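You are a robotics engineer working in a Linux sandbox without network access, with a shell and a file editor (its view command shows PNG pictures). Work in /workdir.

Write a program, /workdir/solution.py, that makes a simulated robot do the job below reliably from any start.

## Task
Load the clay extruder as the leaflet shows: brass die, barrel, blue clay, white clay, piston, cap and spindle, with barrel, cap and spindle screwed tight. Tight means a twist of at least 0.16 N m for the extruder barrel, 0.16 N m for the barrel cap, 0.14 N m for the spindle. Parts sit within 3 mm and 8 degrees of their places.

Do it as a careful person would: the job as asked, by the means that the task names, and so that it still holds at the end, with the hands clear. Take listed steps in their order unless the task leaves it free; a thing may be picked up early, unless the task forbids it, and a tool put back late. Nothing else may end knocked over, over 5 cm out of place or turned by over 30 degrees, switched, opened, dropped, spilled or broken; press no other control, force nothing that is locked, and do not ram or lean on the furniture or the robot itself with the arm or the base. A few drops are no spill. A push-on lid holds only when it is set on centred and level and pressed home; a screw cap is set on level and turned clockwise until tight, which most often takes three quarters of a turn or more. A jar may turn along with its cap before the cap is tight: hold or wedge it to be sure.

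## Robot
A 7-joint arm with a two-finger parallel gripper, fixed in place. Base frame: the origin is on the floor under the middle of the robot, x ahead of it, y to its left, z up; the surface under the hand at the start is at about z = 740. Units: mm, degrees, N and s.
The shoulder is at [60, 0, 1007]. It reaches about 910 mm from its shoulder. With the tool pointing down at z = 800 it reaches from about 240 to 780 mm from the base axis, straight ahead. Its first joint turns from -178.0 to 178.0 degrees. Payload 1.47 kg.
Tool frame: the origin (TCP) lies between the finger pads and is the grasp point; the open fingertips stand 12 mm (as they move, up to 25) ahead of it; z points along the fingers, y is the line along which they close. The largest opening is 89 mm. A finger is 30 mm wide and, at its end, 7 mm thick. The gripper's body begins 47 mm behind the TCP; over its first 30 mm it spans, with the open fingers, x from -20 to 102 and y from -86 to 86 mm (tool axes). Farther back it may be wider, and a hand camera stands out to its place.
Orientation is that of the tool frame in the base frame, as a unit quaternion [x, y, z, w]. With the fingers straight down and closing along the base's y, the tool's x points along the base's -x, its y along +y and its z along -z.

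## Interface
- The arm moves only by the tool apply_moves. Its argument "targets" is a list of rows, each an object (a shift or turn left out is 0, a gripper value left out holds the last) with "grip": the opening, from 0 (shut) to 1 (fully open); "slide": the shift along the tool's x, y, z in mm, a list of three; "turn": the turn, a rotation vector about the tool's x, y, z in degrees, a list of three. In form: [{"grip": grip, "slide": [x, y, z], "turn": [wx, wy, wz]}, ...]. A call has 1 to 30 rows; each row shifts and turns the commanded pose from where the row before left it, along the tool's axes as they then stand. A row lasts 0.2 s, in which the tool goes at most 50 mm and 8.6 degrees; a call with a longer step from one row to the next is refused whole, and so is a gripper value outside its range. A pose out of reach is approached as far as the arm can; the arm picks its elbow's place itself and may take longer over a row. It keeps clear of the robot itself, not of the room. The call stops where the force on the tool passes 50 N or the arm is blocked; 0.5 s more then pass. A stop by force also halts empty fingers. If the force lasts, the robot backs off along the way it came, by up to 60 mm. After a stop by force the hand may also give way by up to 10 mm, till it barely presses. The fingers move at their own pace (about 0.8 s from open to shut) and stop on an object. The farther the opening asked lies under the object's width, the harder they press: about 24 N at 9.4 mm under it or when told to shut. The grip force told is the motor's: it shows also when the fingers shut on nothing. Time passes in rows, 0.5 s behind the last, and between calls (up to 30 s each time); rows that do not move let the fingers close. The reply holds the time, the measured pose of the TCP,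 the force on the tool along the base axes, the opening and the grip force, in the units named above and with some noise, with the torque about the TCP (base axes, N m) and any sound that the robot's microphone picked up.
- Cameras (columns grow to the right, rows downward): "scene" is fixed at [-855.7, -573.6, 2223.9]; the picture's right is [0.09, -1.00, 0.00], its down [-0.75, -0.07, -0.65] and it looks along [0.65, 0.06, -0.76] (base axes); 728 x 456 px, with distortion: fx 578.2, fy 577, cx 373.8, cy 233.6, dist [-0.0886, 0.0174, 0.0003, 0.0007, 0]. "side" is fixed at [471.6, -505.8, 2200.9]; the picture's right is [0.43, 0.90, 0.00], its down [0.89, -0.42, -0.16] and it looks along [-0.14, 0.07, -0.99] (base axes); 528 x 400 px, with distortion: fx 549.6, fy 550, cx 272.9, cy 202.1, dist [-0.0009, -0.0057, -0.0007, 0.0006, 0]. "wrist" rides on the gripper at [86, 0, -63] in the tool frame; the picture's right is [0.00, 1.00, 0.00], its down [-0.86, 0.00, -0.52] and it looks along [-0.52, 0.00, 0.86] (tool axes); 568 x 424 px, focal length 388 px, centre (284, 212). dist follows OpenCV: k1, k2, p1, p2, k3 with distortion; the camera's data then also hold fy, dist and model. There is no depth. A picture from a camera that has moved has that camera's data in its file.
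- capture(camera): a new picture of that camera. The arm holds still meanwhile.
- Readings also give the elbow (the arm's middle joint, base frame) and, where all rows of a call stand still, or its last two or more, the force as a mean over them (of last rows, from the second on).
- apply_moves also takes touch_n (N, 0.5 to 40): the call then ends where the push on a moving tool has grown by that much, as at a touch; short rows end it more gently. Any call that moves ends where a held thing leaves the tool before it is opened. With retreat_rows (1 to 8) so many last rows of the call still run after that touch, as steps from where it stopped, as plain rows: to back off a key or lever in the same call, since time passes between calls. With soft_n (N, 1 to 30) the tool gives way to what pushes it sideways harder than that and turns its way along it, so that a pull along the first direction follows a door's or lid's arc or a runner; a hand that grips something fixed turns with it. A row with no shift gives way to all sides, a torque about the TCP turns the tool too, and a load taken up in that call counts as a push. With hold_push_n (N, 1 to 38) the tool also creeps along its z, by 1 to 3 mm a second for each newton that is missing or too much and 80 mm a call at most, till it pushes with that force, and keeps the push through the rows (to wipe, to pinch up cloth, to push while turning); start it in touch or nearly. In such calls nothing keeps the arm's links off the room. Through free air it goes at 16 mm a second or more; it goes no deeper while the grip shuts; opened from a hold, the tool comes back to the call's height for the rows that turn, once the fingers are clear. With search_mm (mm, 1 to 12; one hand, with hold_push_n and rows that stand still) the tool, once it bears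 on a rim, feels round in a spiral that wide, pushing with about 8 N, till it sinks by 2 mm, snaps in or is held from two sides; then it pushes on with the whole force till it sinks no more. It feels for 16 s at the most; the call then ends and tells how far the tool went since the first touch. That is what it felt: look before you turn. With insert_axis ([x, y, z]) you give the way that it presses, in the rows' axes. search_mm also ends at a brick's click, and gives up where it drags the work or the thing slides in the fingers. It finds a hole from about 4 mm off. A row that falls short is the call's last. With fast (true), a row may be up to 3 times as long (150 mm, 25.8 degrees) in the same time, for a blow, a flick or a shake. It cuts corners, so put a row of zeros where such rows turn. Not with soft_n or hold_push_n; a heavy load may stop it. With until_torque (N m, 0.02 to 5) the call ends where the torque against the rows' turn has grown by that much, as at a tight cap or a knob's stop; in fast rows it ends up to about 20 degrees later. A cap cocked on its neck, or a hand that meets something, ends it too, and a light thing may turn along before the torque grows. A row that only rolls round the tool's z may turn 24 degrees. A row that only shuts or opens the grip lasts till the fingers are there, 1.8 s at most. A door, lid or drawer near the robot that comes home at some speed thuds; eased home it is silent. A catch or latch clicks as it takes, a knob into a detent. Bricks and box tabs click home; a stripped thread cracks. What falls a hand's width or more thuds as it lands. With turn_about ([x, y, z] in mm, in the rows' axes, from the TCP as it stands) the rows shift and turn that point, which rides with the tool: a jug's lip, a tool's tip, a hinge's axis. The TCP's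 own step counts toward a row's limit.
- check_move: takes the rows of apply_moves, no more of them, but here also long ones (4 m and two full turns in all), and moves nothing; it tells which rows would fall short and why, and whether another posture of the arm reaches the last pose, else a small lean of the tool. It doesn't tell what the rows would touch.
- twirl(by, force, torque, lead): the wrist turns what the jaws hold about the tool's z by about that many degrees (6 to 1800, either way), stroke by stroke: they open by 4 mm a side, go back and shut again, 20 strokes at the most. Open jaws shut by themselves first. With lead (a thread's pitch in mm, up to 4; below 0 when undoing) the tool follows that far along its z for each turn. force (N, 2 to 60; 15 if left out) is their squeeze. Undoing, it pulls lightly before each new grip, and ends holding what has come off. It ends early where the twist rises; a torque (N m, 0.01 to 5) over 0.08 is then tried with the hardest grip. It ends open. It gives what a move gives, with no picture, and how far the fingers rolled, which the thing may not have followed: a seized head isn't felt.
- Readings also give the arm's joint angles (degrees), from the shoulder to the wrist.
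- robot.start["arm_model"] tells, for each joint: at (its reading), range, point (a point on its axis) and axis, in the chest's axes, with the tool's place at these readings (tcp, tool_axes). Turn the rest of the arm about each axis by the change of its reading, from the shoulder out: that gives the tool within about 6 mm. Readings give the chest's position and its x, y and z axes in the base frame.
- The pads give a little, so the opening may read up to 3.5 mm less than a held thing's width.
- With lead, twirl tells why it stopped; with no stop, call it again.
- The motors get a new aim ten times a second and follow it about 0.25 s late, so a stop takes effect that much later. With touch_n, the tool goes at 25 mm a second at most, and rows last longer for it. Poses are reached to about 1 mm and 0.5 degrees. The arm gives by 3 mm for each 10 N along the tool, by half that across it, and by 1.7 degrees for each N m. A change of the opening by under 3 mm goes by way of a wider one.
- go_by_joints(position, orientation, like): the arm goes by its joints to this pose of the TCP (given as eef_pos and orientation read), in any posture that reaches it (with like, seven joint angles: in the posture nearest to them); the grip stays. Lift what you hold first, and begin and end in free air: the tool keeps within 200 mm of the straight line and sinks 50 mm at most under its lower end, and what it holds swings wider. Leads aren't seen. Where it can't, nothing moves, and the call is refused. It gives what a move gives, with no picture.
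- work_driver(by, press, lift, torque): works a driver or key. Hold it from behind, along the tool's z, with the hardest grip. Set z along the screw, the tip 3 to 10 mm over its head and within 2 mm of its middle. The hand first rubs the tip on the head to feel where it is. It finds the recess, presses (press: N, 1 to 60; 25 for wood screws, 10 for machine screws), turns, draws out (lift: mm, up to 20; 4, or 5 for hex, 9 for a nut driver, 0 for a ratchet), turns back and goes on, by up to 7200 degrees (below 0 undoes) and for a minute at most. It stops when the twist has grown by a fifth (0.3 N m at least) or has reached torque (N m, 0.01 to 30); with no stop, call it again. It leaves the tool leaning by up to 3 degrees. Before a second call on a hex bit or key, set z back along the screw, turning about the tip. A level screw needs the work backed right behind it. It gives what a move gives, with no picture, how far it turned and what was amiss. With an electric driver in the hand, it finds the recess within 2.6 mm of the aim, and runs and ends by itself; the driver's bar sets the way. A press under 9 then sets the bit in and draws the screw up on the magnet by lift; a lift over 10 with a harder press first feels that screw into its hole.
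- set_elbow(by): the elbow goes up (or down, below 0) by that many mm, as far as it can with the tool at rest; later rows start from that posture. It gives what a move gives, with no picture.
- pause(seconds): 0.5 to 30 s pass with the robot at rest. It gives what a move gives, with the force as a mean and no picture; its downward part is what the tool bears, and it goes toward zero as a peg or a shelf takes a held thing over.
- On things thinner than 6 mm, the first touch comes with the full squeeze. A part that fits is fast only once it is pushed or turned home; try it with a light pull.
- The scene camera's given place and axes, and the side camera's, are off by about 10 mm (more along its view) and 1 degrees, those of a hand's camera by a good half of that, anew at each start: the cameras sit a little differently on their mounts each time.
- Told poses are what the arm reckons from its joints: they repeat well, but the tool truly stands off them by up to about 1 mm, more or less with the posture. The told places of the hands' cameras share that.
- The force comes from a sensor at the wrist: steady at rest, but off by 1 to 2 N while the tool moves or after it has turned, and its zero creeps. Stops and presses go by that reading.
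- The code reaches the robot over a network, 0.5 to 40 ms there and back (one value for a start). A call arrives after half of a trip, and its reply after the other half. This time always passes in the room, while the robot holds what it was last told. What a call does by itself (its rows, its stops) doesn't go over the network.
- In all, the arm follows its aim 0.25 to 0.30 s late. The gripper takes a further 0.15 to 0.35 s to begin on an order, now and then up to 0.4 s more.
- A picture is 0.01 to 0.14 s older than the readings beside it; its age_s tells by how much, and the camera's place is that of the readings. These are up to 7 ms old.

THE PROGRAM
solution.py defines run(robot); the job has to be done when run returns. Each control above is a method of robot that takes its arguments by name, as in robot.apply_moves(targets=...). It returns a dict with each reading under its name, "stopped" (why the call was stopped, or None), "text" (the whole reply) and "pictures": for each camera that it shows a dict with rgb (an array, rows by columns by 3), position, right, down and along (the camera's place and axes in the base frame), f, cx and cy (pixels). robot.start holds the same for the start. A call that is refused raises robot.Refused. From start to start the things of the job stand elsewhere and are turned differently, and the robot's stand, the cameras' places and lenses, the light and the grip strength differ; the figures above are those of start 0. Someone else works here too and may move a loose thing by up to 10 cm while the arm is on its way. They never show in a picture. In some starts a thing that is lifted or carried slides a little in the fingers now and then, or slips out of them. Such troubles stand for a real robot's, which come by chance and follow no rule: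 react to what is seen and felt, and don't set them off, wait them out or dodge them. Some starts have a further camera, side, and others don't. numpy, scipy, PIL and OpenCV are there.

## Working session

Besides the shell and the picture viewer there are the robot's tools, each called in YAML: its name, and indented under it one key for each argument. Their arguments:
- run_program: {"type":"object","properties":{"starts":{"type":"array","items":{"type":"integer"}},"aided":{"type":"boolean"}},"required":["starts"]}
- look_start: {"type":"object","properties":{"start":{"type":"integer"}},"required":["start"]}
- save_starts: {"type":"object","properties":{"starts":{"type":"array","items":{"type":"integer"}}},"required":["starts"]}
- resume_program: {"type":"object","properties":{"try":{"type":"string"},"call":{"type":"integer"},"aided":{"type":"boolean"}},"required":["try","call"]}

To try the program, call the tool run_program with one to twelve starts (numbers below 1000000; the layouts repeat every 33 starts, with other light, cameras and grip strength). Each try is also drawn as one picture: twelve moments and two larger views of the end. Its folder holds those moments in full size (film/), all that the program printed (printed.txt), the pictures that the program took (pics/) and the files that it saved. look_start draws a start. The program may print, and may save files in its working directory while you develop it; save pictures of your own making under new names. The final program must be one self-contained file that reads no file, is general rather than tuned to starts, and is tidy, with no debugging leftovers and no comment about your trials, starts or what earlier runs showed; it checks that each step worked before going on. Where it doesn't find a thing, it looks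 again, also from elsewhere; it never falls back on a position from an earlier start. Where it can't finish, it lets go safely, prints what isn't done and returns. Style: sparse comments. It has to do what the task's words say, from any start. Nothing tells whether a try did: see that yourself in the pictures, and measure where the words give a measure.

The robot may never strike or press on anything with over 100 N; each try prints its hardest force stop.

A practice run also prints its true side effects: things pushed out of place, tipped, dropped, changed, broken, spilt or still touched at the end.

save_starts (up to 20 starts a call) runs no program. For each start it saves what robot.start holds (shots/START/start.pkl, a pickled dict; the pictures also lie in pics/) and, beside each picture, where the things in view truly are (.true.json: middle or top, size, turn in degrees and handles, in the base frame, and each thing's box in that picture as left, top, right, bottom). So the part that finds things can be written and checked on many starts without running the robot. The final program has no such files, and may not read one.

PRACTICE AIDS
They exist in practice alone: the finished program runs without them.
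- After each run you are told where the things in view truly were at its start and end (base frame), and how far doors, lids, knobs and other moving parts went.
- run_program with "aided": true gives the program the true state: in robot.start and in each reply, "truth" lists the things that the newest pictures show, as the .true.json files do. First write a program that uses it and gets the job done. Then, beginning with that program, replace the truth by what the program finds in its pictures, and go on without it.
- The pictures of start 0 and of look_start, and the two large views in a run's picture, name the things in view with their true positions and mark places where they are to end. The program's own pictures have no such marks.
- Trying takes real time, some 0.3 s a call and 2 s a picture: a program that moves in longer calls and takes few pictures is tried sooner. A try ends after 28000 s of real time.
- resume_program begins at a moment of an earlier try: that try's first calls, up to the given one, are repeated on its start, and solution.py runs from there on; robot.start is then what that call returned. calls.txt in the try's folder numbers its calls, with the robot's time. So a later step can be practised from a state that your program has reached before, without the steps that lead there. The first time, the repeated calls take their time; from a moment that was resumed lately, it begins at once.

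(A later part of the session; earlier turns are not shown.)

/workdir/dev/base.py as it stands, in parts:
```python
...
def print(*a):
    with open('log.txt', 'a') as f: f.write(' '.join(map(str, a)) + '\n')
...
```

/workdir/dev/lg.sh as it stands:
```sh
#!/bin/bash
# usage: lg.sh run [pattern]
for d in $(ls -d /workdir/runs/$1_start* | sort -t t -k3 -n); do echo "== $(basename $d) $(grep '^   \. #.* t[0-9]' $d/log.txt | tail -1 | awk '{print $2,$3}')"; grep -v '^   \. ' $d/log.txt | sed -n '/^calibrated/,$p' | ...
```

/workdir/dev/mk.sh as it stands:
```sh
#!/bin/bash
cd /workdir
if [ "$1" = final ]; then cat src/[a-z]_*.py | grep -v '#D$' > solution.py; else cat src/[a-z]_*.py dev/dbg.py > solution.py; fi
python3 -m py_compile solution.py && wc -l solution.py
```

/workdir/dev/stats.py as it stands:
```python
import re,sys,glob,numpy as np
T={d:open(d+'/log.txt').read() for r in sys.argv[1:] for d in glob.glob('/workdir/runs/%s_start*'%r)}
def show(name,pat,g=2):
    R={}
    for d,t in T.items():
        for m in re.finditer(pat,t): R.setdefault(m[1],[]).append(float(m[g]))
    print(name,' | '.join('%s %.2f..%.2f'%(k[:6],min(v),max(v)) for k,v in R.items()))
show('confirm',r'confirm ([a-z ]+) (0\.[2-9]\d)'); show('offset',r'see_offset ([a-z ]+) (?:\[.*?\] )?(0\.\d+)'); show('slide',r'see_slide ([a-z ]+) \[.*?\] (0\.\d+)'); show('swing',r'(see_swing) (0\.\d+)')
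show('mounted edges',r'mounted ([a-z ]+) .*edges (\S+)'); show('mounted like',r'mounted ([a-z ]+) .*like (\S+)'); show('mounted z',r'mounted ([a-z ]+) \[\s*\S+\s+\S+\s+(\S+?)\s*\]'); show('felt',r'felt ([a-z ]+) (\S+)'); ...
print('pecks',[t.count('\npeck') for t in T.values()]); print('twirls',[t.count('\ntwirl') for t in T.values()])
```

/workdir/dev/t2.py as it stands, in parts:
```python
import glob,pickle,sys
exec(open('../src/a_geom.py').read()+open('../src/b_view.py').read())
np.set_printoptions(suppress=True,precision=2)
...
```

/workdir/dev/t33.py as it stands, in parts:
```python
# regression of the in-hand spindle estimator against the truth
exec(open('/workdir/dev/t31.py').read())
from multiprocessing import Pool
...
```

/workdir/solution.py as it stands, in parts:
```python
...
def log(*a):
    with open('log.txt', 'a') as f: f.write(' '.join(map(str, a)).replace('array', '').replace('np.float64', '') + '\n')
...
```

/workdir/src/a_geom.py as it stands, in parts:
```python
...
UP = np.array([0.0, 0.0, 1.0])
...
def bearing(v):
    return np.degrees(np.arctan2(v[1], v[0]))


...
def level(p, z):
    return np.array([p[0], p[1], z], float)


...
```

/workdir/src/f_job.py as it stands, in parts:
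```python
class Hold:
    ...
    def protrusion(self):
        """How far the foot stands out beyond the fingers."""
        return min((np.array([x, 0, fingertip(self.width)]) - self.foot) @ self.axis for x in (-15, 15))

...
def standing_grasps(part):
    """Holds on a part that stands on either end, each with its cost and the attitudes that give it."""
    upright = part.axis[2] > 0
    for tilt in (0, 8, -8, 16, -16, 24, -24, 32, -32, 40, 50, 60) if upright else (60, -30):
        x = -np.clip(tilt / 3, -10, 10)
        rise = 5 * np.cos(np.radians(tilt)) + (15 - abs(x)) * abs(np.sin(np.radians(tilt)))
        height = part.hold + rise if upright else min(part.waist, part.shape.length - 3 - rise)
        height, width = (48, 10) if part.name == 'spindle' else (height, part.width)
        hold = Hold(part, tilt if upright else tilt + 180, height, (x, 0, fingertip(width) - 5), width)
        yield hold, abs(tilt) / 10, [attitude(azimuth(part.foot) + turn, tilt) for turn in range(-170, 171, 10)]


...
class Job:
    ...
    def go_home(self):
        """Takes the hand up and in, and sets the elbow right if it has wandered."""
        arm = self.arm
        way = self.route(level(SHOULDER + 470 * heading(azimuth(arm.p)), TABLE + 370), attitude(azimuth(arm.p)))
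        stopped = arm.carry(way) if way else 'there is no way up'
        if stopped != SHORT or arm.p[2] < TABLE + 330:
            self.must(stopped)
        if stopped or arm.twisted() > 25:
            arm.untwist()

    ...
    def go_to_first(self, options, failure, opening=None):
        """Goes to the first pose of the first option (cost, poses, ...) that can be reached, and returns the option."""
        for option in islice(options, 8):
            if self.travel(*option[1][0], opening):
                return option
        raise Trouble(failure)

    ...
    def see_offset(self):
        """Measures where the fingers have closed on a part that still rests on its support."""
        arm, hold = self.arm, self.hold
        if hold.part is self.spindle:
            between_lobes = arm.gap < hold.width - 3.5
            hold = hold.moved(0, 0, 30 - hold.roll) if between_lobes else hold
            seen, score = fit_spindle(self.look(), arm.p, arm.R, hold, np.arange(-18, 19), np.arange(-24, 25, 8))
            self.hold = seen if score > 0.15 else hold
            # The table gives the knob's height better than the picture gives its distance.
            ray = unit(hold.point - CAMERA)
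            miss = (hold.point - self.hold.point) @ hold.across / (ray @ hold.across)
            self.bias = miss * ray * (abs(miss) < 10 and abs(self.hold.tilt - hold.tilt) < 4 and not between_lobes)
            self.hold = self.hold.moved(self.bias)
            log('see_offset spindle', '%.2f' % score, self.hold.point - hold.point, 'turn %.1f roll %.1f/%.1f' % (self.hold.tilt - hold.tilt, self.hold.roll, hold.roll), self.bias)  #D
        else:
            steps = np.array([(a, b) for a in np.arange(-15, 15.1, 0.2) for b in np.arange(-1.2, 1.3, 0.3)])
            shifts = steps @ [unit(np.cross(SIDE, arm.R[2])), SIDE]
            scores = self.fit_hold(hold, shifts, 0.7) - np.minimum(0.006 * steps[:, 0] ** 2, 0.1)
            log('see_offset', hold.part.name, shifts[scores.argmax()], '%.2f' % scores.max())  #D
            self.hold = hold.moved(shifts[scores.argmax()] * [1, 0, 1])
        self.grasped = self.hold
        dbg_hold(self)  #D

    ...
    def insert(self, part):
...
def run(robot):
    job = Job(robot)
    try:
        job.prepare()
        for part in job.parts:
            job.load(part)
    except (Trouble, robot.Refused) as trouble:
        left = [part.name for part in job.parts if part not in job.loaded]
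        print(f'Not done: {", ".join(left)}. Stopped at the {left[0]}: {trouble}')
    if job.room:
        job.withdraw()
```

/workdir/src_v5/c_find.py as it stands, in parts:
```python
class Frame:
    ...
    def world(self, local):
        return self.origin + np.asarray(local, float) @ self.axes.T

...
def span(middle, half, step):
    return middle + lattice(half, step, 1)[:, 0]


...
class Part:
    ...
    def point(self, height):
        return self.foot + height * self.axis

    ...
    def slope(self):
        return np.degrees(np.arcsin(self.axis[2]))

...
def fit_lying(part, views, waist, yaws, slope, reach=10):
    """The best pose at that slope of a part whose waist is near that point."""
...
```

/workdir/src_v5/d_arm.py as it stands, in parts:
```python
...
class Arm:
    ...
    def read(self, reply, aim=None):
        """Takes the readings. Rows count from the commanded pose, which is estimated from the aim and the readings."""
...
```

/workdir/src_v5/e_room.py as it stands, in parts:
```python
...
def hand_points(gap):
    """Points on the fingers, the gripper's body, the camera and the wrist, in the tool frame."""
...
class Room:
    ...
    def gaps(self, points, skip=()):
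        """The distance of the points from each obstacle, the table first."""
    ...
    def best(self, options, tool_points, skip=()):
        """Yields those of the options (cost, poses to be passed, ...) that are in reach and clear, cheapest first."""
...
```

run_program:
  starts: [23,56,33,34,35,36,38,39,40,65]
  aided: true

```text
start 23: the program ran to its end; ended at 711 s after 313 calls; force stops 0; side effects: none; picture: runs/029_start23/film.png
truly, at the start (base frame, mm): brass die middle [234.0, 474.0, 774.0], turned -66.0 degrees; blue clay slug middle [426.0, 154.0, 753.0], turned 144.0 degrees; white clay slug middle [321.0, 265.0, 753.0], turned -80.0 degrees; piston middle [373.0, 196.0, 751.0], turned 37.0 degrees; extruder barrel middle [613.0, 448.0, 792.0], turned 157.0 degrees; barrel cap middle [683.0, 84.0, 755.0], turned 97.0 degrees; spindle middle [533.0, 360.0, 771.0], turned -48.0 degrees; black die middle [254.0, 428.0, 774.0], turned -66.0 degrees; die rack middle [244.0, 451.0, 758.0], turned -66.0 degrees; steel die middle [214.0, 520.0, 774.0], turned -66.0 degrees
truly, at the end (base frame, mm): blue clay slug middle [478.0, 271.0, 837.0], turned 173.0 degrees; white clay slug middle [478.0, 273.0, 864.0], turned -91.0 degrees; piston middle [478.0, 273.0, 889.0], turned 88.0 degrees; extruder barrel middle [477.0, 272.0, 853.0], turned 152.0 degrees; barrel cap middle [477.0, 272.0, 906.0], turned 134.0 degrees; spindle middle [477.0, 273.0, 945.0], turned 151.0 degrees; black die middle [254.0, 428.0, 774.0], turned -66.0 degrees

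start 56: the program ran to its end; ended at 669 s after 281 calls; force stops 0; side effects: none; picture: runs/029_start56/film.png
truly, at the start (base frame, mm): brass die middle [234.0, 474.0, 774.0], turned -66.0 degrees; blue clay slug middle [426.0, 154.0, 753.0], turned 144.0 degrees; white clay slug middle [321.0, 265.0, 753.0], turned -80.0 degrees; piston middle [373.0, 196.0, 751.0], turned 37.0 degrees; extruder barrel middle [613.0, 448.0, 792.0], turned 157.0 degrees; barrel cap middle [683.0, 84.0, 755.0], turned 97.0 degrees; spindle middle [533.0, 360.0, 771.0], turned -48.0 degrees; black die middle [254.0, 428.0, 774.0], turned -66.0 degrees; die rack middle [244.0, 451.0, 758.0], turned -66.0 degrees; steel die middle [214.0, 520.0, 774.0], turned -66.0 degrees
truly, at the end (base frame, mm): brass die middle [478.0, 273.0, 812.0], turned -142.0 degrees; blue clay slug middle [477.0, 273.0, 837.0], turned 174.0 degrees; white clay slug middle [478.0, 272.0, 864.0], turned -85.0 degrees; piston middle [477.0, 272.0, 889.0], turned 89.0 degrees; extruder barrel middle [477.0, 272.0, 853.0], turned 148.0 degrees; barrel cap middle [477.0, 272.0, 906.0], turned -14.0 degrees; spindle middle [477.0, 272.0, 945.0], turned 33.0 degrees; black die middle [254.0, 428.0, 774.0], turned -66.0 degrees

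start 33: the program ran to its end; ended at 655 s after 270 calls; force stops 0; side effects: none; picture: runs/029_start33/film.png
truly, at the start (base frame, mm): brass die middle [545.0, -170.0, 774.0], turned -123.0 degrees; blue clay slug middle [147.0, -578.0, 753.0], turned 19.0 degrees; white clay slug middle [264.0, -420.0, 753.0], turned 57.0 degrees; piston middle [652.0, -251.0, 751.0], turned -67.0 degrees; extruder barrel middle [538.0, -466.0, 792.0], turned -28.0 degrees; barrel cap middle [295.0, -258.0, 755.0], turned -50.0 degrees; spindle middle [361.0, -171.0, 763.0], turned 138.0 degrees; leaflet middle [200.0, -740.0, 873.0], turned -136.0 degrees
truly, at the end (base frame, mm): brass die middle [308.0, -372.0, 812.0], turned 131.0 degrees; blue clay slug middle [309.0, -371.0, 837.0], turned 77.0 degrees; white clay slug middle [308.0, -372.0, 864.0], turned 132.0 degrees; piston middle [308.0, -371.0, 889.0], turned -101.0 degrees; extruder barrel middle [308.0, -371.0, 853.0], turned -41.0 degrees; barrel cap middle [308.0, -371.0, 906.0], turned -167.0 degrees; spindle middle [307.0, -371.0, 945.0], turned -81.0 degrees; black die middle [518.0, -212.0, 774.0], turned -123.0 degrees

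start 34: the program ran to its end; ended at 729 s after 299 calls; force stops 0; side effects: none; picture: runs/029_start34/film.png
truly, at the start (base frame, mm): brass die middle [285.0, 514.0, 774.0], turned -29.0 degrees; blue clay slug middle [306.0, 326.0, 753.0], turned 5.0 degrees; white clay slug middle [542.0, 177.0, 753.0], turned 87.0 degrees; piston middle [428.0, 152.0, 751.0], turned -96.0 degrees; extruder barrel middle [412.0, 361.0, 792.0], turned -137.0 degrees; barrel cap middle [562.0, 431.0, 755.0], turned 146.0 degrees; spindle middle [630.0, 367.0, 763.0], turned 126.0 degrees; black die middle [329.0, 490.0, 774.0], turned -29.0 degrees; die rack middle [307.0, 502.0, 758.0], turned -29.0 degrees; steel die middle [241.0, 538.0, 774.0], turned -29.0 degrees
truly, at the end (base frame, mm): brass die middle [513.0, 308.0, 812.0], turned -141.0 degrees; blue clay slug middle [512.0, 307.0, 837.0], turned -9.0 degrees; white clay slug middle [513.0, 308.0, 864.0], turned 157.0 degrees; piston middle [513.0, 307.0, 889.0], turned -88.0 degrees; extruder barrel middle [513.0, 308.0, 853.0], turned -148.0 degrees; barrel cap middle [513.0, 308.0, 906.0], turned 127.0 degrees; spindle middle [513.0, 307.0, 945.0], turned 28.0 degrees; black die middle [329.0, 490.0, 774.0], turned -29.0 degrees; die rack middle [307.0, 502.0, 758.0], turned -29.0 degrees

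start 35: the program ran to its end; ended at 619 s after 255 calls; force stops 0; side effects: none; picture: runs/029_start35/film.png
truly, at the start (base frame, mm): brass die middle [531.0, -321.0, 774.0], turned -106.0 degrees; blue clay slug middle [291.0, -228.0, 753.0], turned -96.0 degrees; white clay slug middle [247.0, -362.0, 753.0], turned -155.0 degrees; piston middle [371.0, -309.0, 751.0], turned 151.0 degrees; extruder barrel middle [423.0, -191.0, 792.0], turned 53.0 degrees; barrel cap middle [231.0, -442.0, 755.0], turned 144.0 degrees; spindle middle [308.0, -490.0, 763.0], turned -41.0 degrees; black die middle [518.0, -370.0, 774.0], turned -106.0 degrees; die rack middle [524.0, -346.0, 758.0], turned -106.0 degrees; steel die middle [545.0, -273.0, 774.0], turned -106.0 degrees
truly, at the end (base frame, mm): brass die middle [308.0, -372.0, 812.0], turned -58.0 degrees; blue clay slug middle [308.0, -371.0, 837.0], turned -122.0 degrees; white clay slug middle [309.0, -372.0, 864.0], turned -30.0 degrees; extruder barrel middle [308.0, -371.0, 853.0], turned 24.0 degrees; barrel cap middle [308.0, -371.0, 906.0], turned -98.0 degrees; spindle middle [308.0, -371.0, 945.0], turned 72.0 degrees; black die middle [518.0, -370.0, 774.0], turned -106.0 degrees; steel die middle [545.0, -273.0, 774.0], turned -106.0 degrees; die rack middle [524.0, -345.0, 758.0], turned -106.0 degrees

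start 36: the program ran to its end; ended at 658 s after 292 calls; force stops 0; side effects: none; picture: runs/029_start36/film.png
truly, at the start (base frame, mm): brass die middle [472.0, -338.0, 774.0], turned -139.0 degrees; blue clay slug middle [35.0, -544.0, 753.0], turned 145.0 degrees; white clay slug middle [183.0, -535.0, 753.0], turned -32.0 degrees; piston middle [305.0, -277.0, 751.0], turned 100.0 degrees; extruder barrel middle [74.0, -467.0, 792.0], turned 148.0 degrees; barrel cap middle [479.0, -559.0, 755.0], turned -17.0 degrees; spindle middle [123.0, -604.0, 763.0], turned 130.0 degrees; black die middle [434.0, -370.0, 774.0], turned -139.0 degrees; die rack middle [453.0, -354.0, 758.0], turned -139.0 degrees
truly, at the end (base frame, mm): brass die middle [237.0, -513.0, 812.0], turned 109.0 degrees; blue clay slug middle [238.0, -513.0, 837.0], turned 172.0 degrees; white clay slug middle [238.0, -513.0, 864.0], turned 123.0 degrees; piston middle [237.0, -513.0, 889.0], turned 75.0 degrees; extruder barrel middle [237.0, -513.0, 853.0], turned 165.0 degrees; barrel cap middle [237.0, -513.0, 906.0], turned -42.0 degrees; spindle middle [237.0, -513.0, 945.0], turned -69.0 degrees; black die middle [434.0, -370.0, 774.0], turned -139.0 degrees; die rack middle [453.0, -354.0, 758.0], turned -139.0 degrees

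start 38: the program ran to its end; ended at 601 s after 263 calls; force stops 0; side effects: none; picture: runs/029_start38/film.png
truly, at the start (base frame, mm): brass die middle [242.0, 619.0, 774.0], turned -26.0 degrees; blue clay slug middle [614.0, 218.0, 753.0], turned 4.0 degrees; white clay slug middle [417.0, 445.0, 753.0], turned -148.0 degrees; piston middle [441.0, 527.0, 751.0], turned -34.0 degrees; extruder barrel middle [292.0, 400.0, 792.0], turned -167.0 degrees; barrel cap middle [430.0, 300.0, 755.0], turned -130.0 degrees; spindle middle [519.0, 661.0, 763.0], turned -78.0 degrees; steel die middle [197.0, 642.0, 774.0], turned -26.0 degrees; black die middle [286.0, 597.0, 774.0], turned -26.0 degrees; die rack middle [264.0, 608.0, 758.0], turned -26.0 degrees
truly, at the end (base frame, mm): brass die middle [477.0, 414.0, 812.0], turned -135.0 degrees; blue clay slug middle [476.0, 413.0, 837.0], turned 28.0 degrees; white clay slug middle [478.0, 414.0, 864.0], turned 176.0 degrees; piston middle [477.0, 413.0, 889.0], turned -100.0 degrees; extruder barrel middle [477.0, 414.0, 853.0], turned 179.0 degrees; barrel cap middle [477.0, 414.0, 906.0], turned -95.0 degrees; spindle middle [477.0, 414.0, 945.0], turned -146.0 degrees; black die middle [286.0, 597.0, 774.0], turned -26.0 degrees

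start 39: the program ran to its end; ended at 615 s after 247 calls; force stops 0; side effects: none; picture: runs/029_start39/film.png
truly, at the start (base frame, mm): brass die middle [342.0, 679.0, 774.0], turned -50.0 degrees; blue clay slug middle [643.0, 124.0, 753.0], turned 132.0 degrees; white clay slug middle [320.0, 298.0, 753.0], turned 106.0 degrees; piston middle [394.0, 507.0, 751.0], turned -127.0 degrees; extruder barrel middle [563.0, 196.0, 792.0], turned -164.0 degrees; barrel cap middle [461.0, 271.0, 755.0], turned -105.0 degrees; spindle middle [359.0, 426.0, 763.0], turned -165.0 degrees; leaflet middle [728.0, 365.0, 873.0], turned -47.0 degrees; black die middle [374.0, 640.0, 774.0], turned -50.0 degrees
truly, at the end (base frame, mm): brass die middle [441.0, 378.0, 812.0], turned 56.0 degrees; blue clay slug middle [442.0, 378.0, 837.0], turned 159.0 degrees; white clay slug middle [443.0, 379.0, 864.0], turned 61.0 degrees; piston middle [442.0, 378.0, 889.0], turned -136.0 degrees; extruder barrel middle [442.0, 378.0, 853.0], turned -141.0 degrees; barrel cap middle [442.0, 378.0, 906.0], turned -25.0 degrees; spindle middle [442.0, 378.0, 945.0], turned 42.0 degrees; leaflet middle [728.0, 365.0, 873.0], turned -47.0 degrees

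start 40: the program ran to its end; ended at 662 s after 292 calls; force stops 0; side effects: none; picture: runs/029_start40/film.png
truly, at the start (base frame, mm): brass die middle [340.0, 528.0, 774.0], turned -70.0 degrees; blue clay slug middle [562.0, 279.0, 753.0], turned -47.0 degrees; white clay slug middle [579.0, 178.0, 753.0], turned -10.0 degrees; piston middle [316.0, 377.0, 751.0], turned 53.0 degrees; extruder barrel middle [450.0, 302.0, 792.0], turned 52.0 degrees; barrel cap middle [625.0, 83.0, 755.0], turned -75.0 degrees; spindle middle [223.0, 471.0, 763.0], turned -138.0 degrees
truly, at the end (base frame, mm): brass die middle [477.0, 414.0, 812.0], turned -142.0 degrees; blue clay slug middle [476.0, 414.0, 837.0], turned -38.0 degrees; white clay slug middle [477.0, 415.0, 864.0], turned 44.0 degrees; piston middle [477.0, 414.0, 889.0], turned 33.0 degrees; extruder barrel middle [477.0, 414.0, 853.0], turned 60.0 degrees; barrel cap middle [477.0, 414.0, 906.0], turned -34.0 degrees; spindle middle [477.0, 414.0, 945.0], turned -146.0 degrees; black die middle [356.0, 481.0, 774.0], turned -70.0 degrees; die rack middle [348.0, 504.0, 758.0], turned -70.0 degrees; steel die middle [323.0, 575.0, 774.0], turned -70.0 degrees

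start 65: the program ran to its end; ended at 684 s after 307 calls; force stops 0; side effects: none; picture: runs/029_start65/film.png
truly, at the start (base frame, mm): brass die middle [266.0, 692.0, 774.0], turned -31.0 degrees; blue clay slug middle [448.0, 367.0, 753.0], turned 136.0 degrees; white clay slug middle [531.0, 319.0, 753.0], turned 106.0 degrees; piston middle [114.0, 583.0, 751.0], turned -8.0 degrees; extruder barrel middle [354.0, 347.0, 792.0], turned 77.0 degrees; barrel cap middle [472.0, 261.0, 755.0], turned -10.0 degrees; spindle middle [511.0, 619.0, 763.0], turned 54.0 degrees
truly, at the end (base frame, mm): brass die middle [442.0, 450.0, 812.0], turned -115.0 degrees; blue clay slug middle [442.0, 448.0, 837.0], turned -127.0 degrees; white clay slug middle [441.0, 450.0, 864.0], turned 123.0 degrees; piston middle [442.0, 450.0, 889.0], turned -43.0 degrees; extruder barrel middle [442.0, 449.0, 853.0], turned 77.0 degrees; barrel cap middle [442.0, 449.0, 906.0], turned 5.0 degrees; spindle middle [442.0, 449.0, 945.0], turned -156.0 degrees
```

```bash
cd /workdir; dev/lg.sh 029 'TROUBLE|put down|slid$' 110; python3 dev/stats.py 029
```

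```text
== 029_start23 #313 t711
put down spindle [664.1  80.4 792. ] [-1.  -0.1  0. ]
TROUBLE spindle it is not in the fingers
== 029_start33 #270 t655
== 029_start34 #299 t729
put down spindle [753.9 -26.8 765.5] [-0.9  0.5 -0. ]
== 029_start35 #255 t619
== 029_start36 #292 t658
put down spindle [  68.1 -647.3  762.8] [-0.  1.  0.]
== 029_start38 #263 t601
== 029_start39 #247 t615
== 029_start40 #292 t662
TROUBLE white clay it is not in the fingers
== 029_start56 #281 t669
put down spindle [638.2 113.5 762.9] [-1.  -0.2  0. ]
== 029_start65 #307 t684
put down spindle [293.7 552.5 765.5] [-0.4 -0.9  0. ]
confirm brass  0.32..0.43 | barrel 0.27..0.39 | blue c 0.40..0.54 | white  0.32..0.47 | piston 0.29..0.40 | cap 0.29..0.41 | spindl 0.28..0.37
offset brass  0.21..0.32 | barrel 0.22..0.32 | blue c 0.15..0.27 | white  0.14..0.29 | piston 0.18..0.30 | cap 0.11..0.30 | spindl 0.19..0.30
slide brass  0.35..0.45 | barrel 0.32..0.43 | blue c 0.25..0.37 | white  0.26..0.34 | piston 0.36..0.44 | cap 0.15..0.36
swing see_sw 0.22..0.31
mounted edges brass  0.29..0.40 | barrel 0.27..0.38 | blue c 0.23..0.41 | white  0.32..0.48 | piston 0.36..0.61 | cap 0.29..0.46 | spindl 0.16..0.36
mounted like brass  0.58..0.97 | barrel 0.81..0.95 | blue c 0.54..0.77 | white  0.42..0.77 | piston 0.28..0.59 | cap 0.82..0.98 | spindl 0.77..0.98
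mounted z brass  -2.80..0.10 | barrel -0.90..0.80 | blue c 0.00..0.00 | white  0.00..0.00 | piston 0.00..0.00 | cap 0.20..1.50 | spindl -1.20..1.70
felt barrel -5.40..0.20 | cap -3.70..0.00 | spindl -1.30..0.40
touch brass  13.60..14.10 | barrel -0.00..4.80 | blue c 2.60..9.90 | white  -1.10..10.50 | piston 1.30..14.50 | cap -0.40..5.00
pecks [1, 1, 1, 2, 2, 1, 1, 1, 1, 1]
twirls [6, 5, 6, 6, 6, 6, 6, 5, 4, 6]
```

View /workdir/runs/029_start23/film.png

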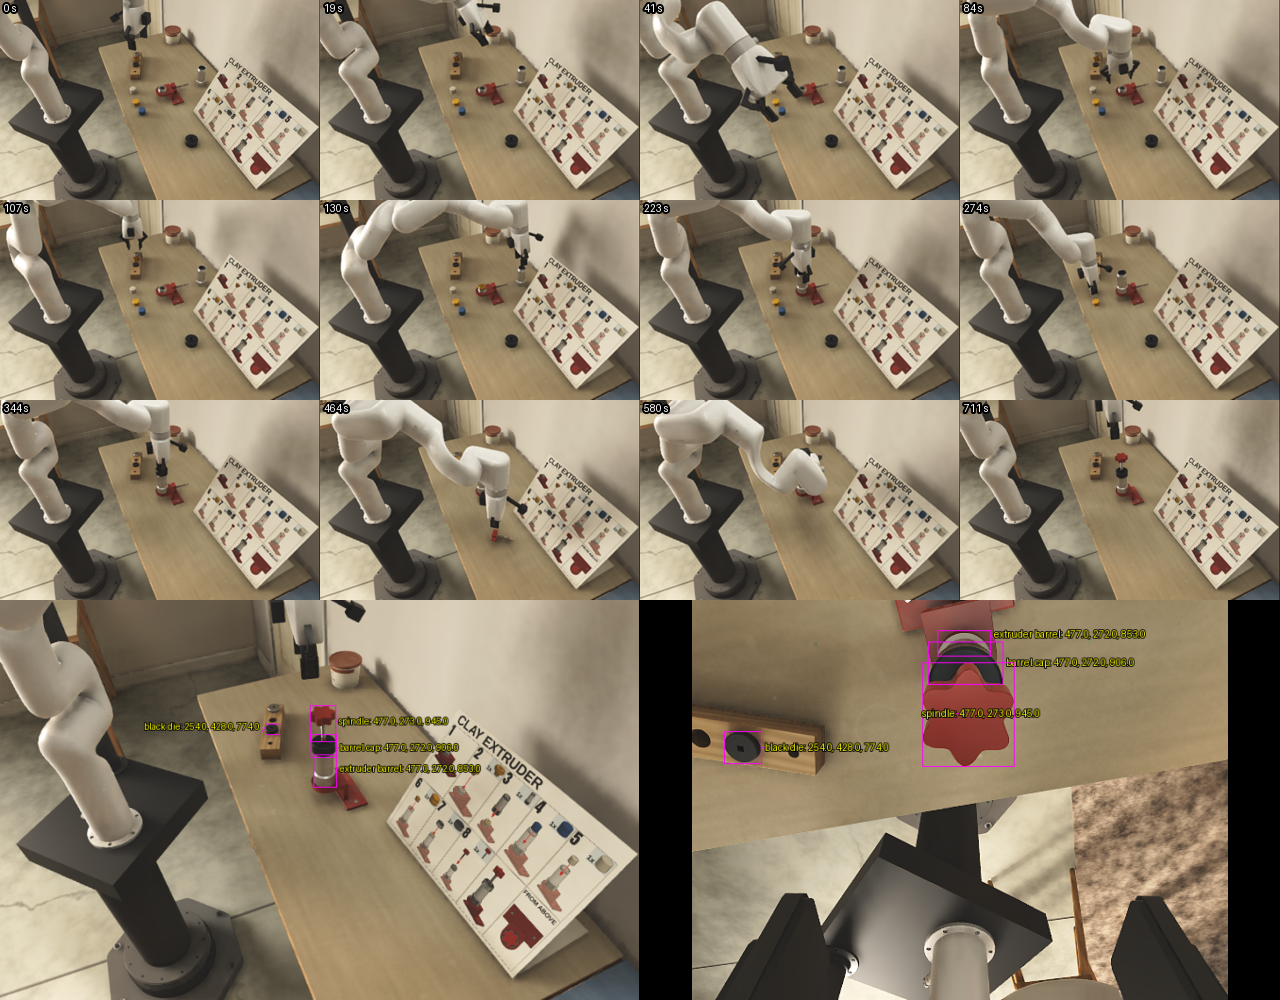

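```bash
cd /workdir && grep -B16 -A8 'TROUBLE' runs/029_start23/log.txt | cut -c1-210; echo; grep -B6 -A3 'TROUBLE' runs/029_start40/log.txt | cut -c1-210; grep -E 'find white|TRUE white' runs/029_start40/log.txt | cut -c1-150 | tail -6
```

```text
find spindle [(0.34, 90, ([647.2,  79.4, 763. ])), (0.16, 75, ([641.5,  77.5, 756. ])), (0.07, 180, ([615.5,  82.3, 784.1])), (0.01, 180, ([587.7,  43.2, 784.1]))]
  TRUE spindle [648.0, 81.0, 763.0] tilt 90 yaw -83.0 err [-0.7 -1.6  0. ] -0.4
   . #234 t483 [581.1  84.1 899.4] [81.5  5.3 -0. ] F [0.1 0.  0.4] gap 66.7 j [ -6  14  14 112   2  53 -75]   
   . #235 t485 [588.1  77.8 889.1] [40.6 10.6 -0.2] F [-0.2  0.1  0.2] gap 66.7 j [ -3  12  10 119   6  41 -38]   
   . #236 t487 [592.4  73.  841.2] [ 6.5 14.7  0.1] F [ 0.  -0.3  0. ] gap 66.7 j [  4  15   4 126  -3  24   3]   
plan spindle 11.8 [ 7. 15.  0.] theta -75 67
   . #237 picture 50
confirm spindle 0.33 [-0.3 -0.   0. ]
  TRUE spindle [648.0, 81.0, 763.0] tilt 90 yaw -83.0 err [-1.  -1.6  0. ] -0.4
   . #238 t490 [610.4  75.1 773.7] [ 6.5 14.7  0.1] F [0.2 0.  0.1] gap 66.7 j [  5  26   3 123  -4  16   5]   
   . #239 t492 [610.4  75.  774. ] [ 6.5 14.7  0.1] F [ 0.  -0.1  0.1] gap 50.8 j [  5  26   3 123  -4  16   5]   
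  HOLD spindle [648.0, 81.0, 763.0] tilt 90 mine 89.7 err(tool) [-1.2  1.7 -0.2] off axis [ 171.8 -190.2]
   . #241 picture 51
see_offset spindle 0.24 [ 0.1 -0.1  0. ] turn -0.9 roll -1.3/-0.0 [-0.6  0.   0.5]
  HOLD spindle [648.0, 81.0, 763.0] tilt 90 mine 90.6 err(tool) [-1.   1.6 -0.6] off axis [ 171.8 -190.2]
   . #243 t496 [611.4  75.2 808.1] [ 6.6 15.3  0. ] F [-1.6 -0.5  6.4] gap 26.1 j [  4  22   3 123  -4  20   4]   
TROUBLE spindle it is not in the fingers
   . #244 t498 [611.1  75.3 808.3] [ 6.6 15.3  0. ] F [0.1 0.2 0.1] gap 41.9 j [  4  22   3 123  -4  20   4]   
   . #245 t500 [594.1  73.5 862. ] [ 6.7 14.9  0.1] F [-0.1  0.1  0.1] gap 41.9 j [  4  12   4 125  -3  28   3]   
   . #246 t502 [641.5  69.  955.5] [-31.7  16.4   0.1] F [0.3 0.2 0.2] gap 88.4 j [ 12  14  -2 105 -14  49  50]   
   . #247 t503 [ 697.4   60.6 1044.9] [-77.6  17.9   0.1] F [-0.1 -0.2  0.1] gap 88.4 j [ 17  36  -9  56 -12  87  88]   
   . #248 picture 52
   . #249 t505 [ 707.7   75.7 1044.5] [-31.1  18.2  -0.2] F [ 0.4 -0.2  0.6] gap 88.4 j [ 12  24  -1  77 -13  66  45]   
   . #250 t507 [ 715.1   87.9 1043.6] [ 7.4 18.3 -0.2] F [ 0.2 -0.2  0. ] gap 88.4 j [ 2 23  7 81 -4 58  2]   
   . #251 picture 53

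   . #146 t279 [579.1 178.8 775.2] [18.9 -0.   0. ] F [ 0.1 -0.1  0.4] gap 30.8 j [ 17  30   2 110  -1  40   1]   
  HOLD white clay [579.0, 179.0, 754.0] tilt 0 mine 0.0 err(tool) [-0.6  0.2  0.5] off axis [ 102.8 -234.7]
   . #148 picture 35
see_offset white clay [-0.8 -0.6  0. ] 0.29
  HOLD white clay [579.0, 179.0, 754.0] tilt 0 mine 0.0 err(tool) [-1.4  0.2  0.5] off axis [ 102.8 -234.7]
   . #150 t281 [578.3 178.7 805.1] [18.9 -0.   0. ] F [-0.2  0.1 -0.3] gap 0.0 j [ 17  27   2 109  -1  44   1]   
TROUBLE white clay it is not in the fingers
   . #151 t282 [579.2 178.5 805.1] [18.9 -0.   0. ] F [ 0.2  0.1 -0.3] gap 16.0 j [ 17  27   2 109  -1  44   1]   
   . #152 t283 [579.3 178.6 865.6] [18.9 -0.   0. ] F [ 0.  -0.3 -0.5] gap 16.0 j [ 17  21   2 107  -1  52   1]   
   . #153 t285 [577.6 172.1 928.8] [-14.8   5.1  -0.1] F [0.1 0.  0.1] gap 88.8 j [ 22  13  -2 108  -3  55  36]   
find white clay [(0.47, 0, ([577.3, 194.5, 753.5])), (0.16, 90, ([576.1, 194.8, 755.7])), (0.04, 0, ([660.8,  44.5, 753.5])), (0.0, 0, ([745.1, 347.2,
  TRUE white clay [579.0, 194.0, 753.0] tilt 0 yaw 20.0 err [-1.7  0.5  0.5] 
find white clay [(0.35, 0, ([577.6, 194.4, 753.5])), (0.13, 90, ([578.4, 192.2, 755.7])), (0.01, 0, ([549.8, 179.2, 753.5])), (0.0, 0, ([591.4, 166.5,
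  TRUE white clay [579.0, 194.0, 753.0] tilt 0 yaw 20.0 err [-1.4  0.4  0.5] 
  TRUE white clay [579.0, 194.0, 753.0] tilt 0 yaw 20.0 err [-0.9  0.9  0.5] 
  TRUE white clay [477.0, 415.0, 864.0] tilt 0 yaw 44.0 err [-0.8 -1.3  0.5] 
```

```bash
cd /workdir && dev/mk.sh final; python3 -m pyflakes solution.py 2>&1 | head; awk 'length>120 {print FILENAME": "FNR": "length}' solution.py | wc -l; awk 'length>120 {print FNR": "$0}' solution.py; grep -n '#' solution.py; grep -n 'dbg\|log(' solution.py | grep -v np.log
```

```text
1457 solution.py
python3.13: No module named pyflakes
13
421:              [(90, 0), (-3, 26.5), (-90, 104.4), (24, 23), (32, 21.4)], 3, 0.25, ((0.22, 0.08, -0.2), (0.35, 0.06, 0.08))),
495:             foot, axis, edges = fit_lying(part, near, level(xy, z), np.arange(0, 360, 8), slope, 30 if part.name == 'barrel' else 10)
570:             if np.linalg.norm(self.p - p) > (4 if 'out of reach' in self.reply['text'] else 12) or np.trace(self.R.T @ R) < 2.99:
760:             rated += [(cost + risk[i], *rest) for i, (cost, *rest) in enumerate(batch) if gaps[i].min() > 0.5 and ease[i] > 0]
828:             ways += [(abs(tilt - 45) / 30 + abs(lean) / 10, side, tilt, lean, part.waist, part.width, 0, 8 if lean else 12)
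830:             ways += [(cost + abs(lean) / 20 + abs(tilt) / 40, side, tilt, lean, height, 10, 0, 8 if abs(lean) > 30 else 10)
1030:             part.foot, part.axis, _ = fit_lying(part, near, waist + 8 * UP, span(bearing(part.axis), 8, 4), part.slope())
1041:             foot, axis, edges = fit_lying(part, [view], part.point(part.waist), span(bearing(part.axis), 6, 3), part.slope())
1197:         spots = room.table.world([(x, y, 20) for x in np.arange(80, room.depth - 150, 40) for y in np.arange(-400, 401, 40)])
1208:                 cost = abs(astray) / 60 + abs(radius - 550) / 150 + np.linalg.norm(p - arm.p) / 500 - min(space, 130) / 30
1310:             arm.read(self.robot.apply_moves(targets=[{}] * 5, hold_push_n=7, search_mm=4, insert_axis=(-arm.R[2]).tolist()))
1358:         _, poses = self.go_to_first(self.room.best(options, hand_points(opening), [part]), 'it is out of reach', opening)
1366:         if self.hold and (abs(self.hold.tilt) > 3 or abs(self.hold.foot[0]) > 2.5 or self.hold.protrusion() > part.hold + 4):
22:# The stand's boss: height of its top over the table, outer and inner radius.
24:# How far the spindle's red ring is from its tip.
26:# The holes of the die rack, in its frame.
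376:    width: float       # between the fingers
377:    hold: float        # the fingers reach down to this height on it
378:    waist: float       # the height by which it is found and taken when it lies
379:    face: tuple        # height and radius of the disc that shows its colour
380:    tone: tuple        # that colour, relative to the table's
382:    mouth: float       # height over the table of the rim that it enters
383:    entry: float       # how far it goes in without turning
384:    seat: float        # height over the table of its foot when loaded
385:    rests: list        # slope of its axis and height of its foot when it is loose, the usual way first
388:    flank: tuple = None  # colour and spread of its side, where they differ
391:    clarity: float = 1   # how well the pictures fitted that pose
891:    # Moving
942:    # Looking
1108:    # Picking up and putting down
1221:    # Putting in
1236:            # The table gives the knob's height better than the picture gives its distance.
```

```bash
cd /workdir && cat > /tmp/e.py <<'E'
import sys; sys.path.insert(0,'/workdir/dev'); from ed import ed
ed('c_find.py',
"""(32, 21.4)], 3, 0.25, ((0.22, 0.08, -0.2), (0.35, 0.06, 0.08))),""",
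"""(32, 21.4)], 3, 0.25,
             ((0.22, 0.08, -0.2), (0.35, 0.06, 0.08))),""",
"""            foot, axis, edges = fit_lying(part, near, level(xy, z), np.arange(0, 360, 8), slope, 30 if part.name == 'barrel' else 10)
""",
"""            reach = 30 if part.name == 'barrel' else 10
            foot, axis, edges = fit_lying(part, near, level(xy, z), np.arange(0, 360, 8), slope, reach)
""")
ed('d_arm.py',
"""            if np.linalg.norm(self.p - p) > (4 if 'out of reach' in self.reply['text'] else 12) or np.trace(self.R.T @ R) < 2.99:
""",
"""            allowed = 4 if 'out of reach' in self.reply['text'] else 12
            if np.linalg.norm(self.p - p) > allowed or np.trace(self.R.T @ R) < 2.99:
""")
ed('e_room.py',
"""            rated += [(cost + risk[i], *rest) for i, (cost, *rest) in enumerate(batch) if gaps[i].min() > 0.5 and ease[i] > 0]
""",
"""            clear = (gaps.min(1) > 0.5) & (ease > 0)
            rated += [(cost + risk[i], *rest) for i, (cost, *rest) in enumerate(batch) if clear[i]]
""")
ed('f_job.py',
"""            ways += [(abs(tilt - 45) / 30 + abs(lean) / 10, side, tilt, lean, part.waist, part.width, 0, 8 if lean else 12)
""",
"""            ways += [(abs(tilt - 45) / 30 + abs(lean) / 10,
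                      side, tilt, lean, part.waist, part.width, 0, 8 if lean else 12)
""",
"""            ways += [(cost + abs(lean) / 20 + abs(tilt) / 40, side, tilt, lean, height, 10, 0, 8 if abs(lean) > 30 else 10)
""",
"""            ways += [(cost + abs(lean) / 20 + abs(tilt) / 40,
                      side, tilt, lean, height, ROD, 0, 8 if abs(lean) > 30 else 10)
""",
"(48, 10) if part.name == 'spindle'", "(48, ROD) if part.name == 'spindle'",
"""            part.foot, part.axis, _ = fit_lying(part, near, waist + 8 * UP, span(bearing(part.axis), 8, 4), part.slope())
""",
"""            yaws = span(bearing(part.axis), 8, 4)
            part.foot, part.axis, _ = fit_lying(part, near, waist + 8 * UP, yaws, part.slope())
""",
"""            foot, axis, edges = fit_lying(part, [view], part.point(part.waist), span(bearing(part.axis), 6, 3), part.slope())
""",
"""            yaws = span(bearing(part.axis), 6, 3)
            foot, axis, edges = fit_lying(part, [view], part.point(part.waist), yaws, part.slope())
""",
"""        spots = room.table.world([(x, y, 20) for x in np.arange(80, room.depth - 150, 40) for y in np.arange(-400, 401, 40)])
""",
"""        spots = room.table.world([(x, y, 20) for x in np.arange(80, room.depth - 150, 40)
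                                  for y in np.arange(-400, 401, 40)])
""",
"""                cost = abs(astray) / 60 + abs(radius - 550) / 150 + np.linalg.norm(p - arm.p) / 500 - min(space, 130) / 30
                cost += 2 * again
""",
"""                cost = (abs(astray) / 60 + abs(radius - 550) / 150 + np.linalg.norm(p - arm.p) / 500
                        - min(space, 130) / 30 + 2 * again)
""",
"""            arm.read(self.robot.apply_moves(targets=[{}] * 5, hold_push_n=7, search_mm=4, insert_axis=(-arm.R[2]).tolist()))
""",
"""            down = (-arm.R[2]).tolist()
            arm.read(self.robot.apply_moves(targets=[{}] * 5, hold_push_n=7, search_mm=4, insert_axis=down))
""",
"""        _, poses = self.go_to_first(self.room.best(options, hand_points(opening), [part]), 'it is out of reach', opening)
""",
"""        options = self.room.best(options, hand_points(opening), [part])
        _, poses = self.go_to_first(options, 'it is out of reach', opening)
""",
"""        arm = self.arm
        if self.hold and (abs(self.hold.tilt) > 3 or abs(self.hold.foot[0]) > 2.5 or self.hold.protrusion() > part.hold + 4):
""",
"""        arm, hold = self.arm, self.hold
        if hold and (abs(hold.tilt) > 3 or abs(hold.foot[0]) > 2.5 or hold.protrusion() > part.hold + 4):
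""",
"""    except (Trouble, robot.Refused) as trouble:
        left""",
"""    except Exception as trouble:
        log('FAILED', __import__('traceback').format_exc())  #D
        left""")
ed('a_geom.py', """# How far the spindle's red ring is from its tip.
RING = 21.9
""", """# The spindle: how far its red ring is from its tip, and the width of its rod.
RING, ROD = 21.9, 10
""")
E
python3 /tmp/e.py && dev/mk.sh final && awk 'length>120 {print FNR": "$0}' solution.py; python3 - <<'E'
import ast,re
s=open('/workdir/solution.py').read(); t=ast.parse(s)
names=[n.name for n in ast.walk(t) if isinstance(n,(ast.FunctionDef,ast.ClassDef))]+[a.asname or a.name for n in ast.walk(t) if isinstance(n,(ast.Import,ast.ImportFrom)) for a in n.names]
names+=[x.id for n in t.body if isinstance(n,ast.Assign) for x in ast.walk(n.targets[0]) if isinstance(x,ast.Name)]
print([n for n in set(names) if len(re.findall(r'\b%s\b'%n,s))<2])
for f in ast.walk(t):
    if isinstance(f,ast.FunctionDef):
        st={n.id for n in ast.walk(f) if isinstance(n,ast.Name) and isinstance(n.ctx,ast.Store)}|{a.arg for a in f.args.args}
        ld={n.id for n in ast.walk(f) if isinstance(n,ast.Name) and isinstance(n.ctx,ast.Load)}
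        if st-ld-{'_','self'}: print(f.name,st-ld-{'_','self'})
E
dev/mk.sh
```

```text
1468 solution.py
[]
1537 solution.py
```

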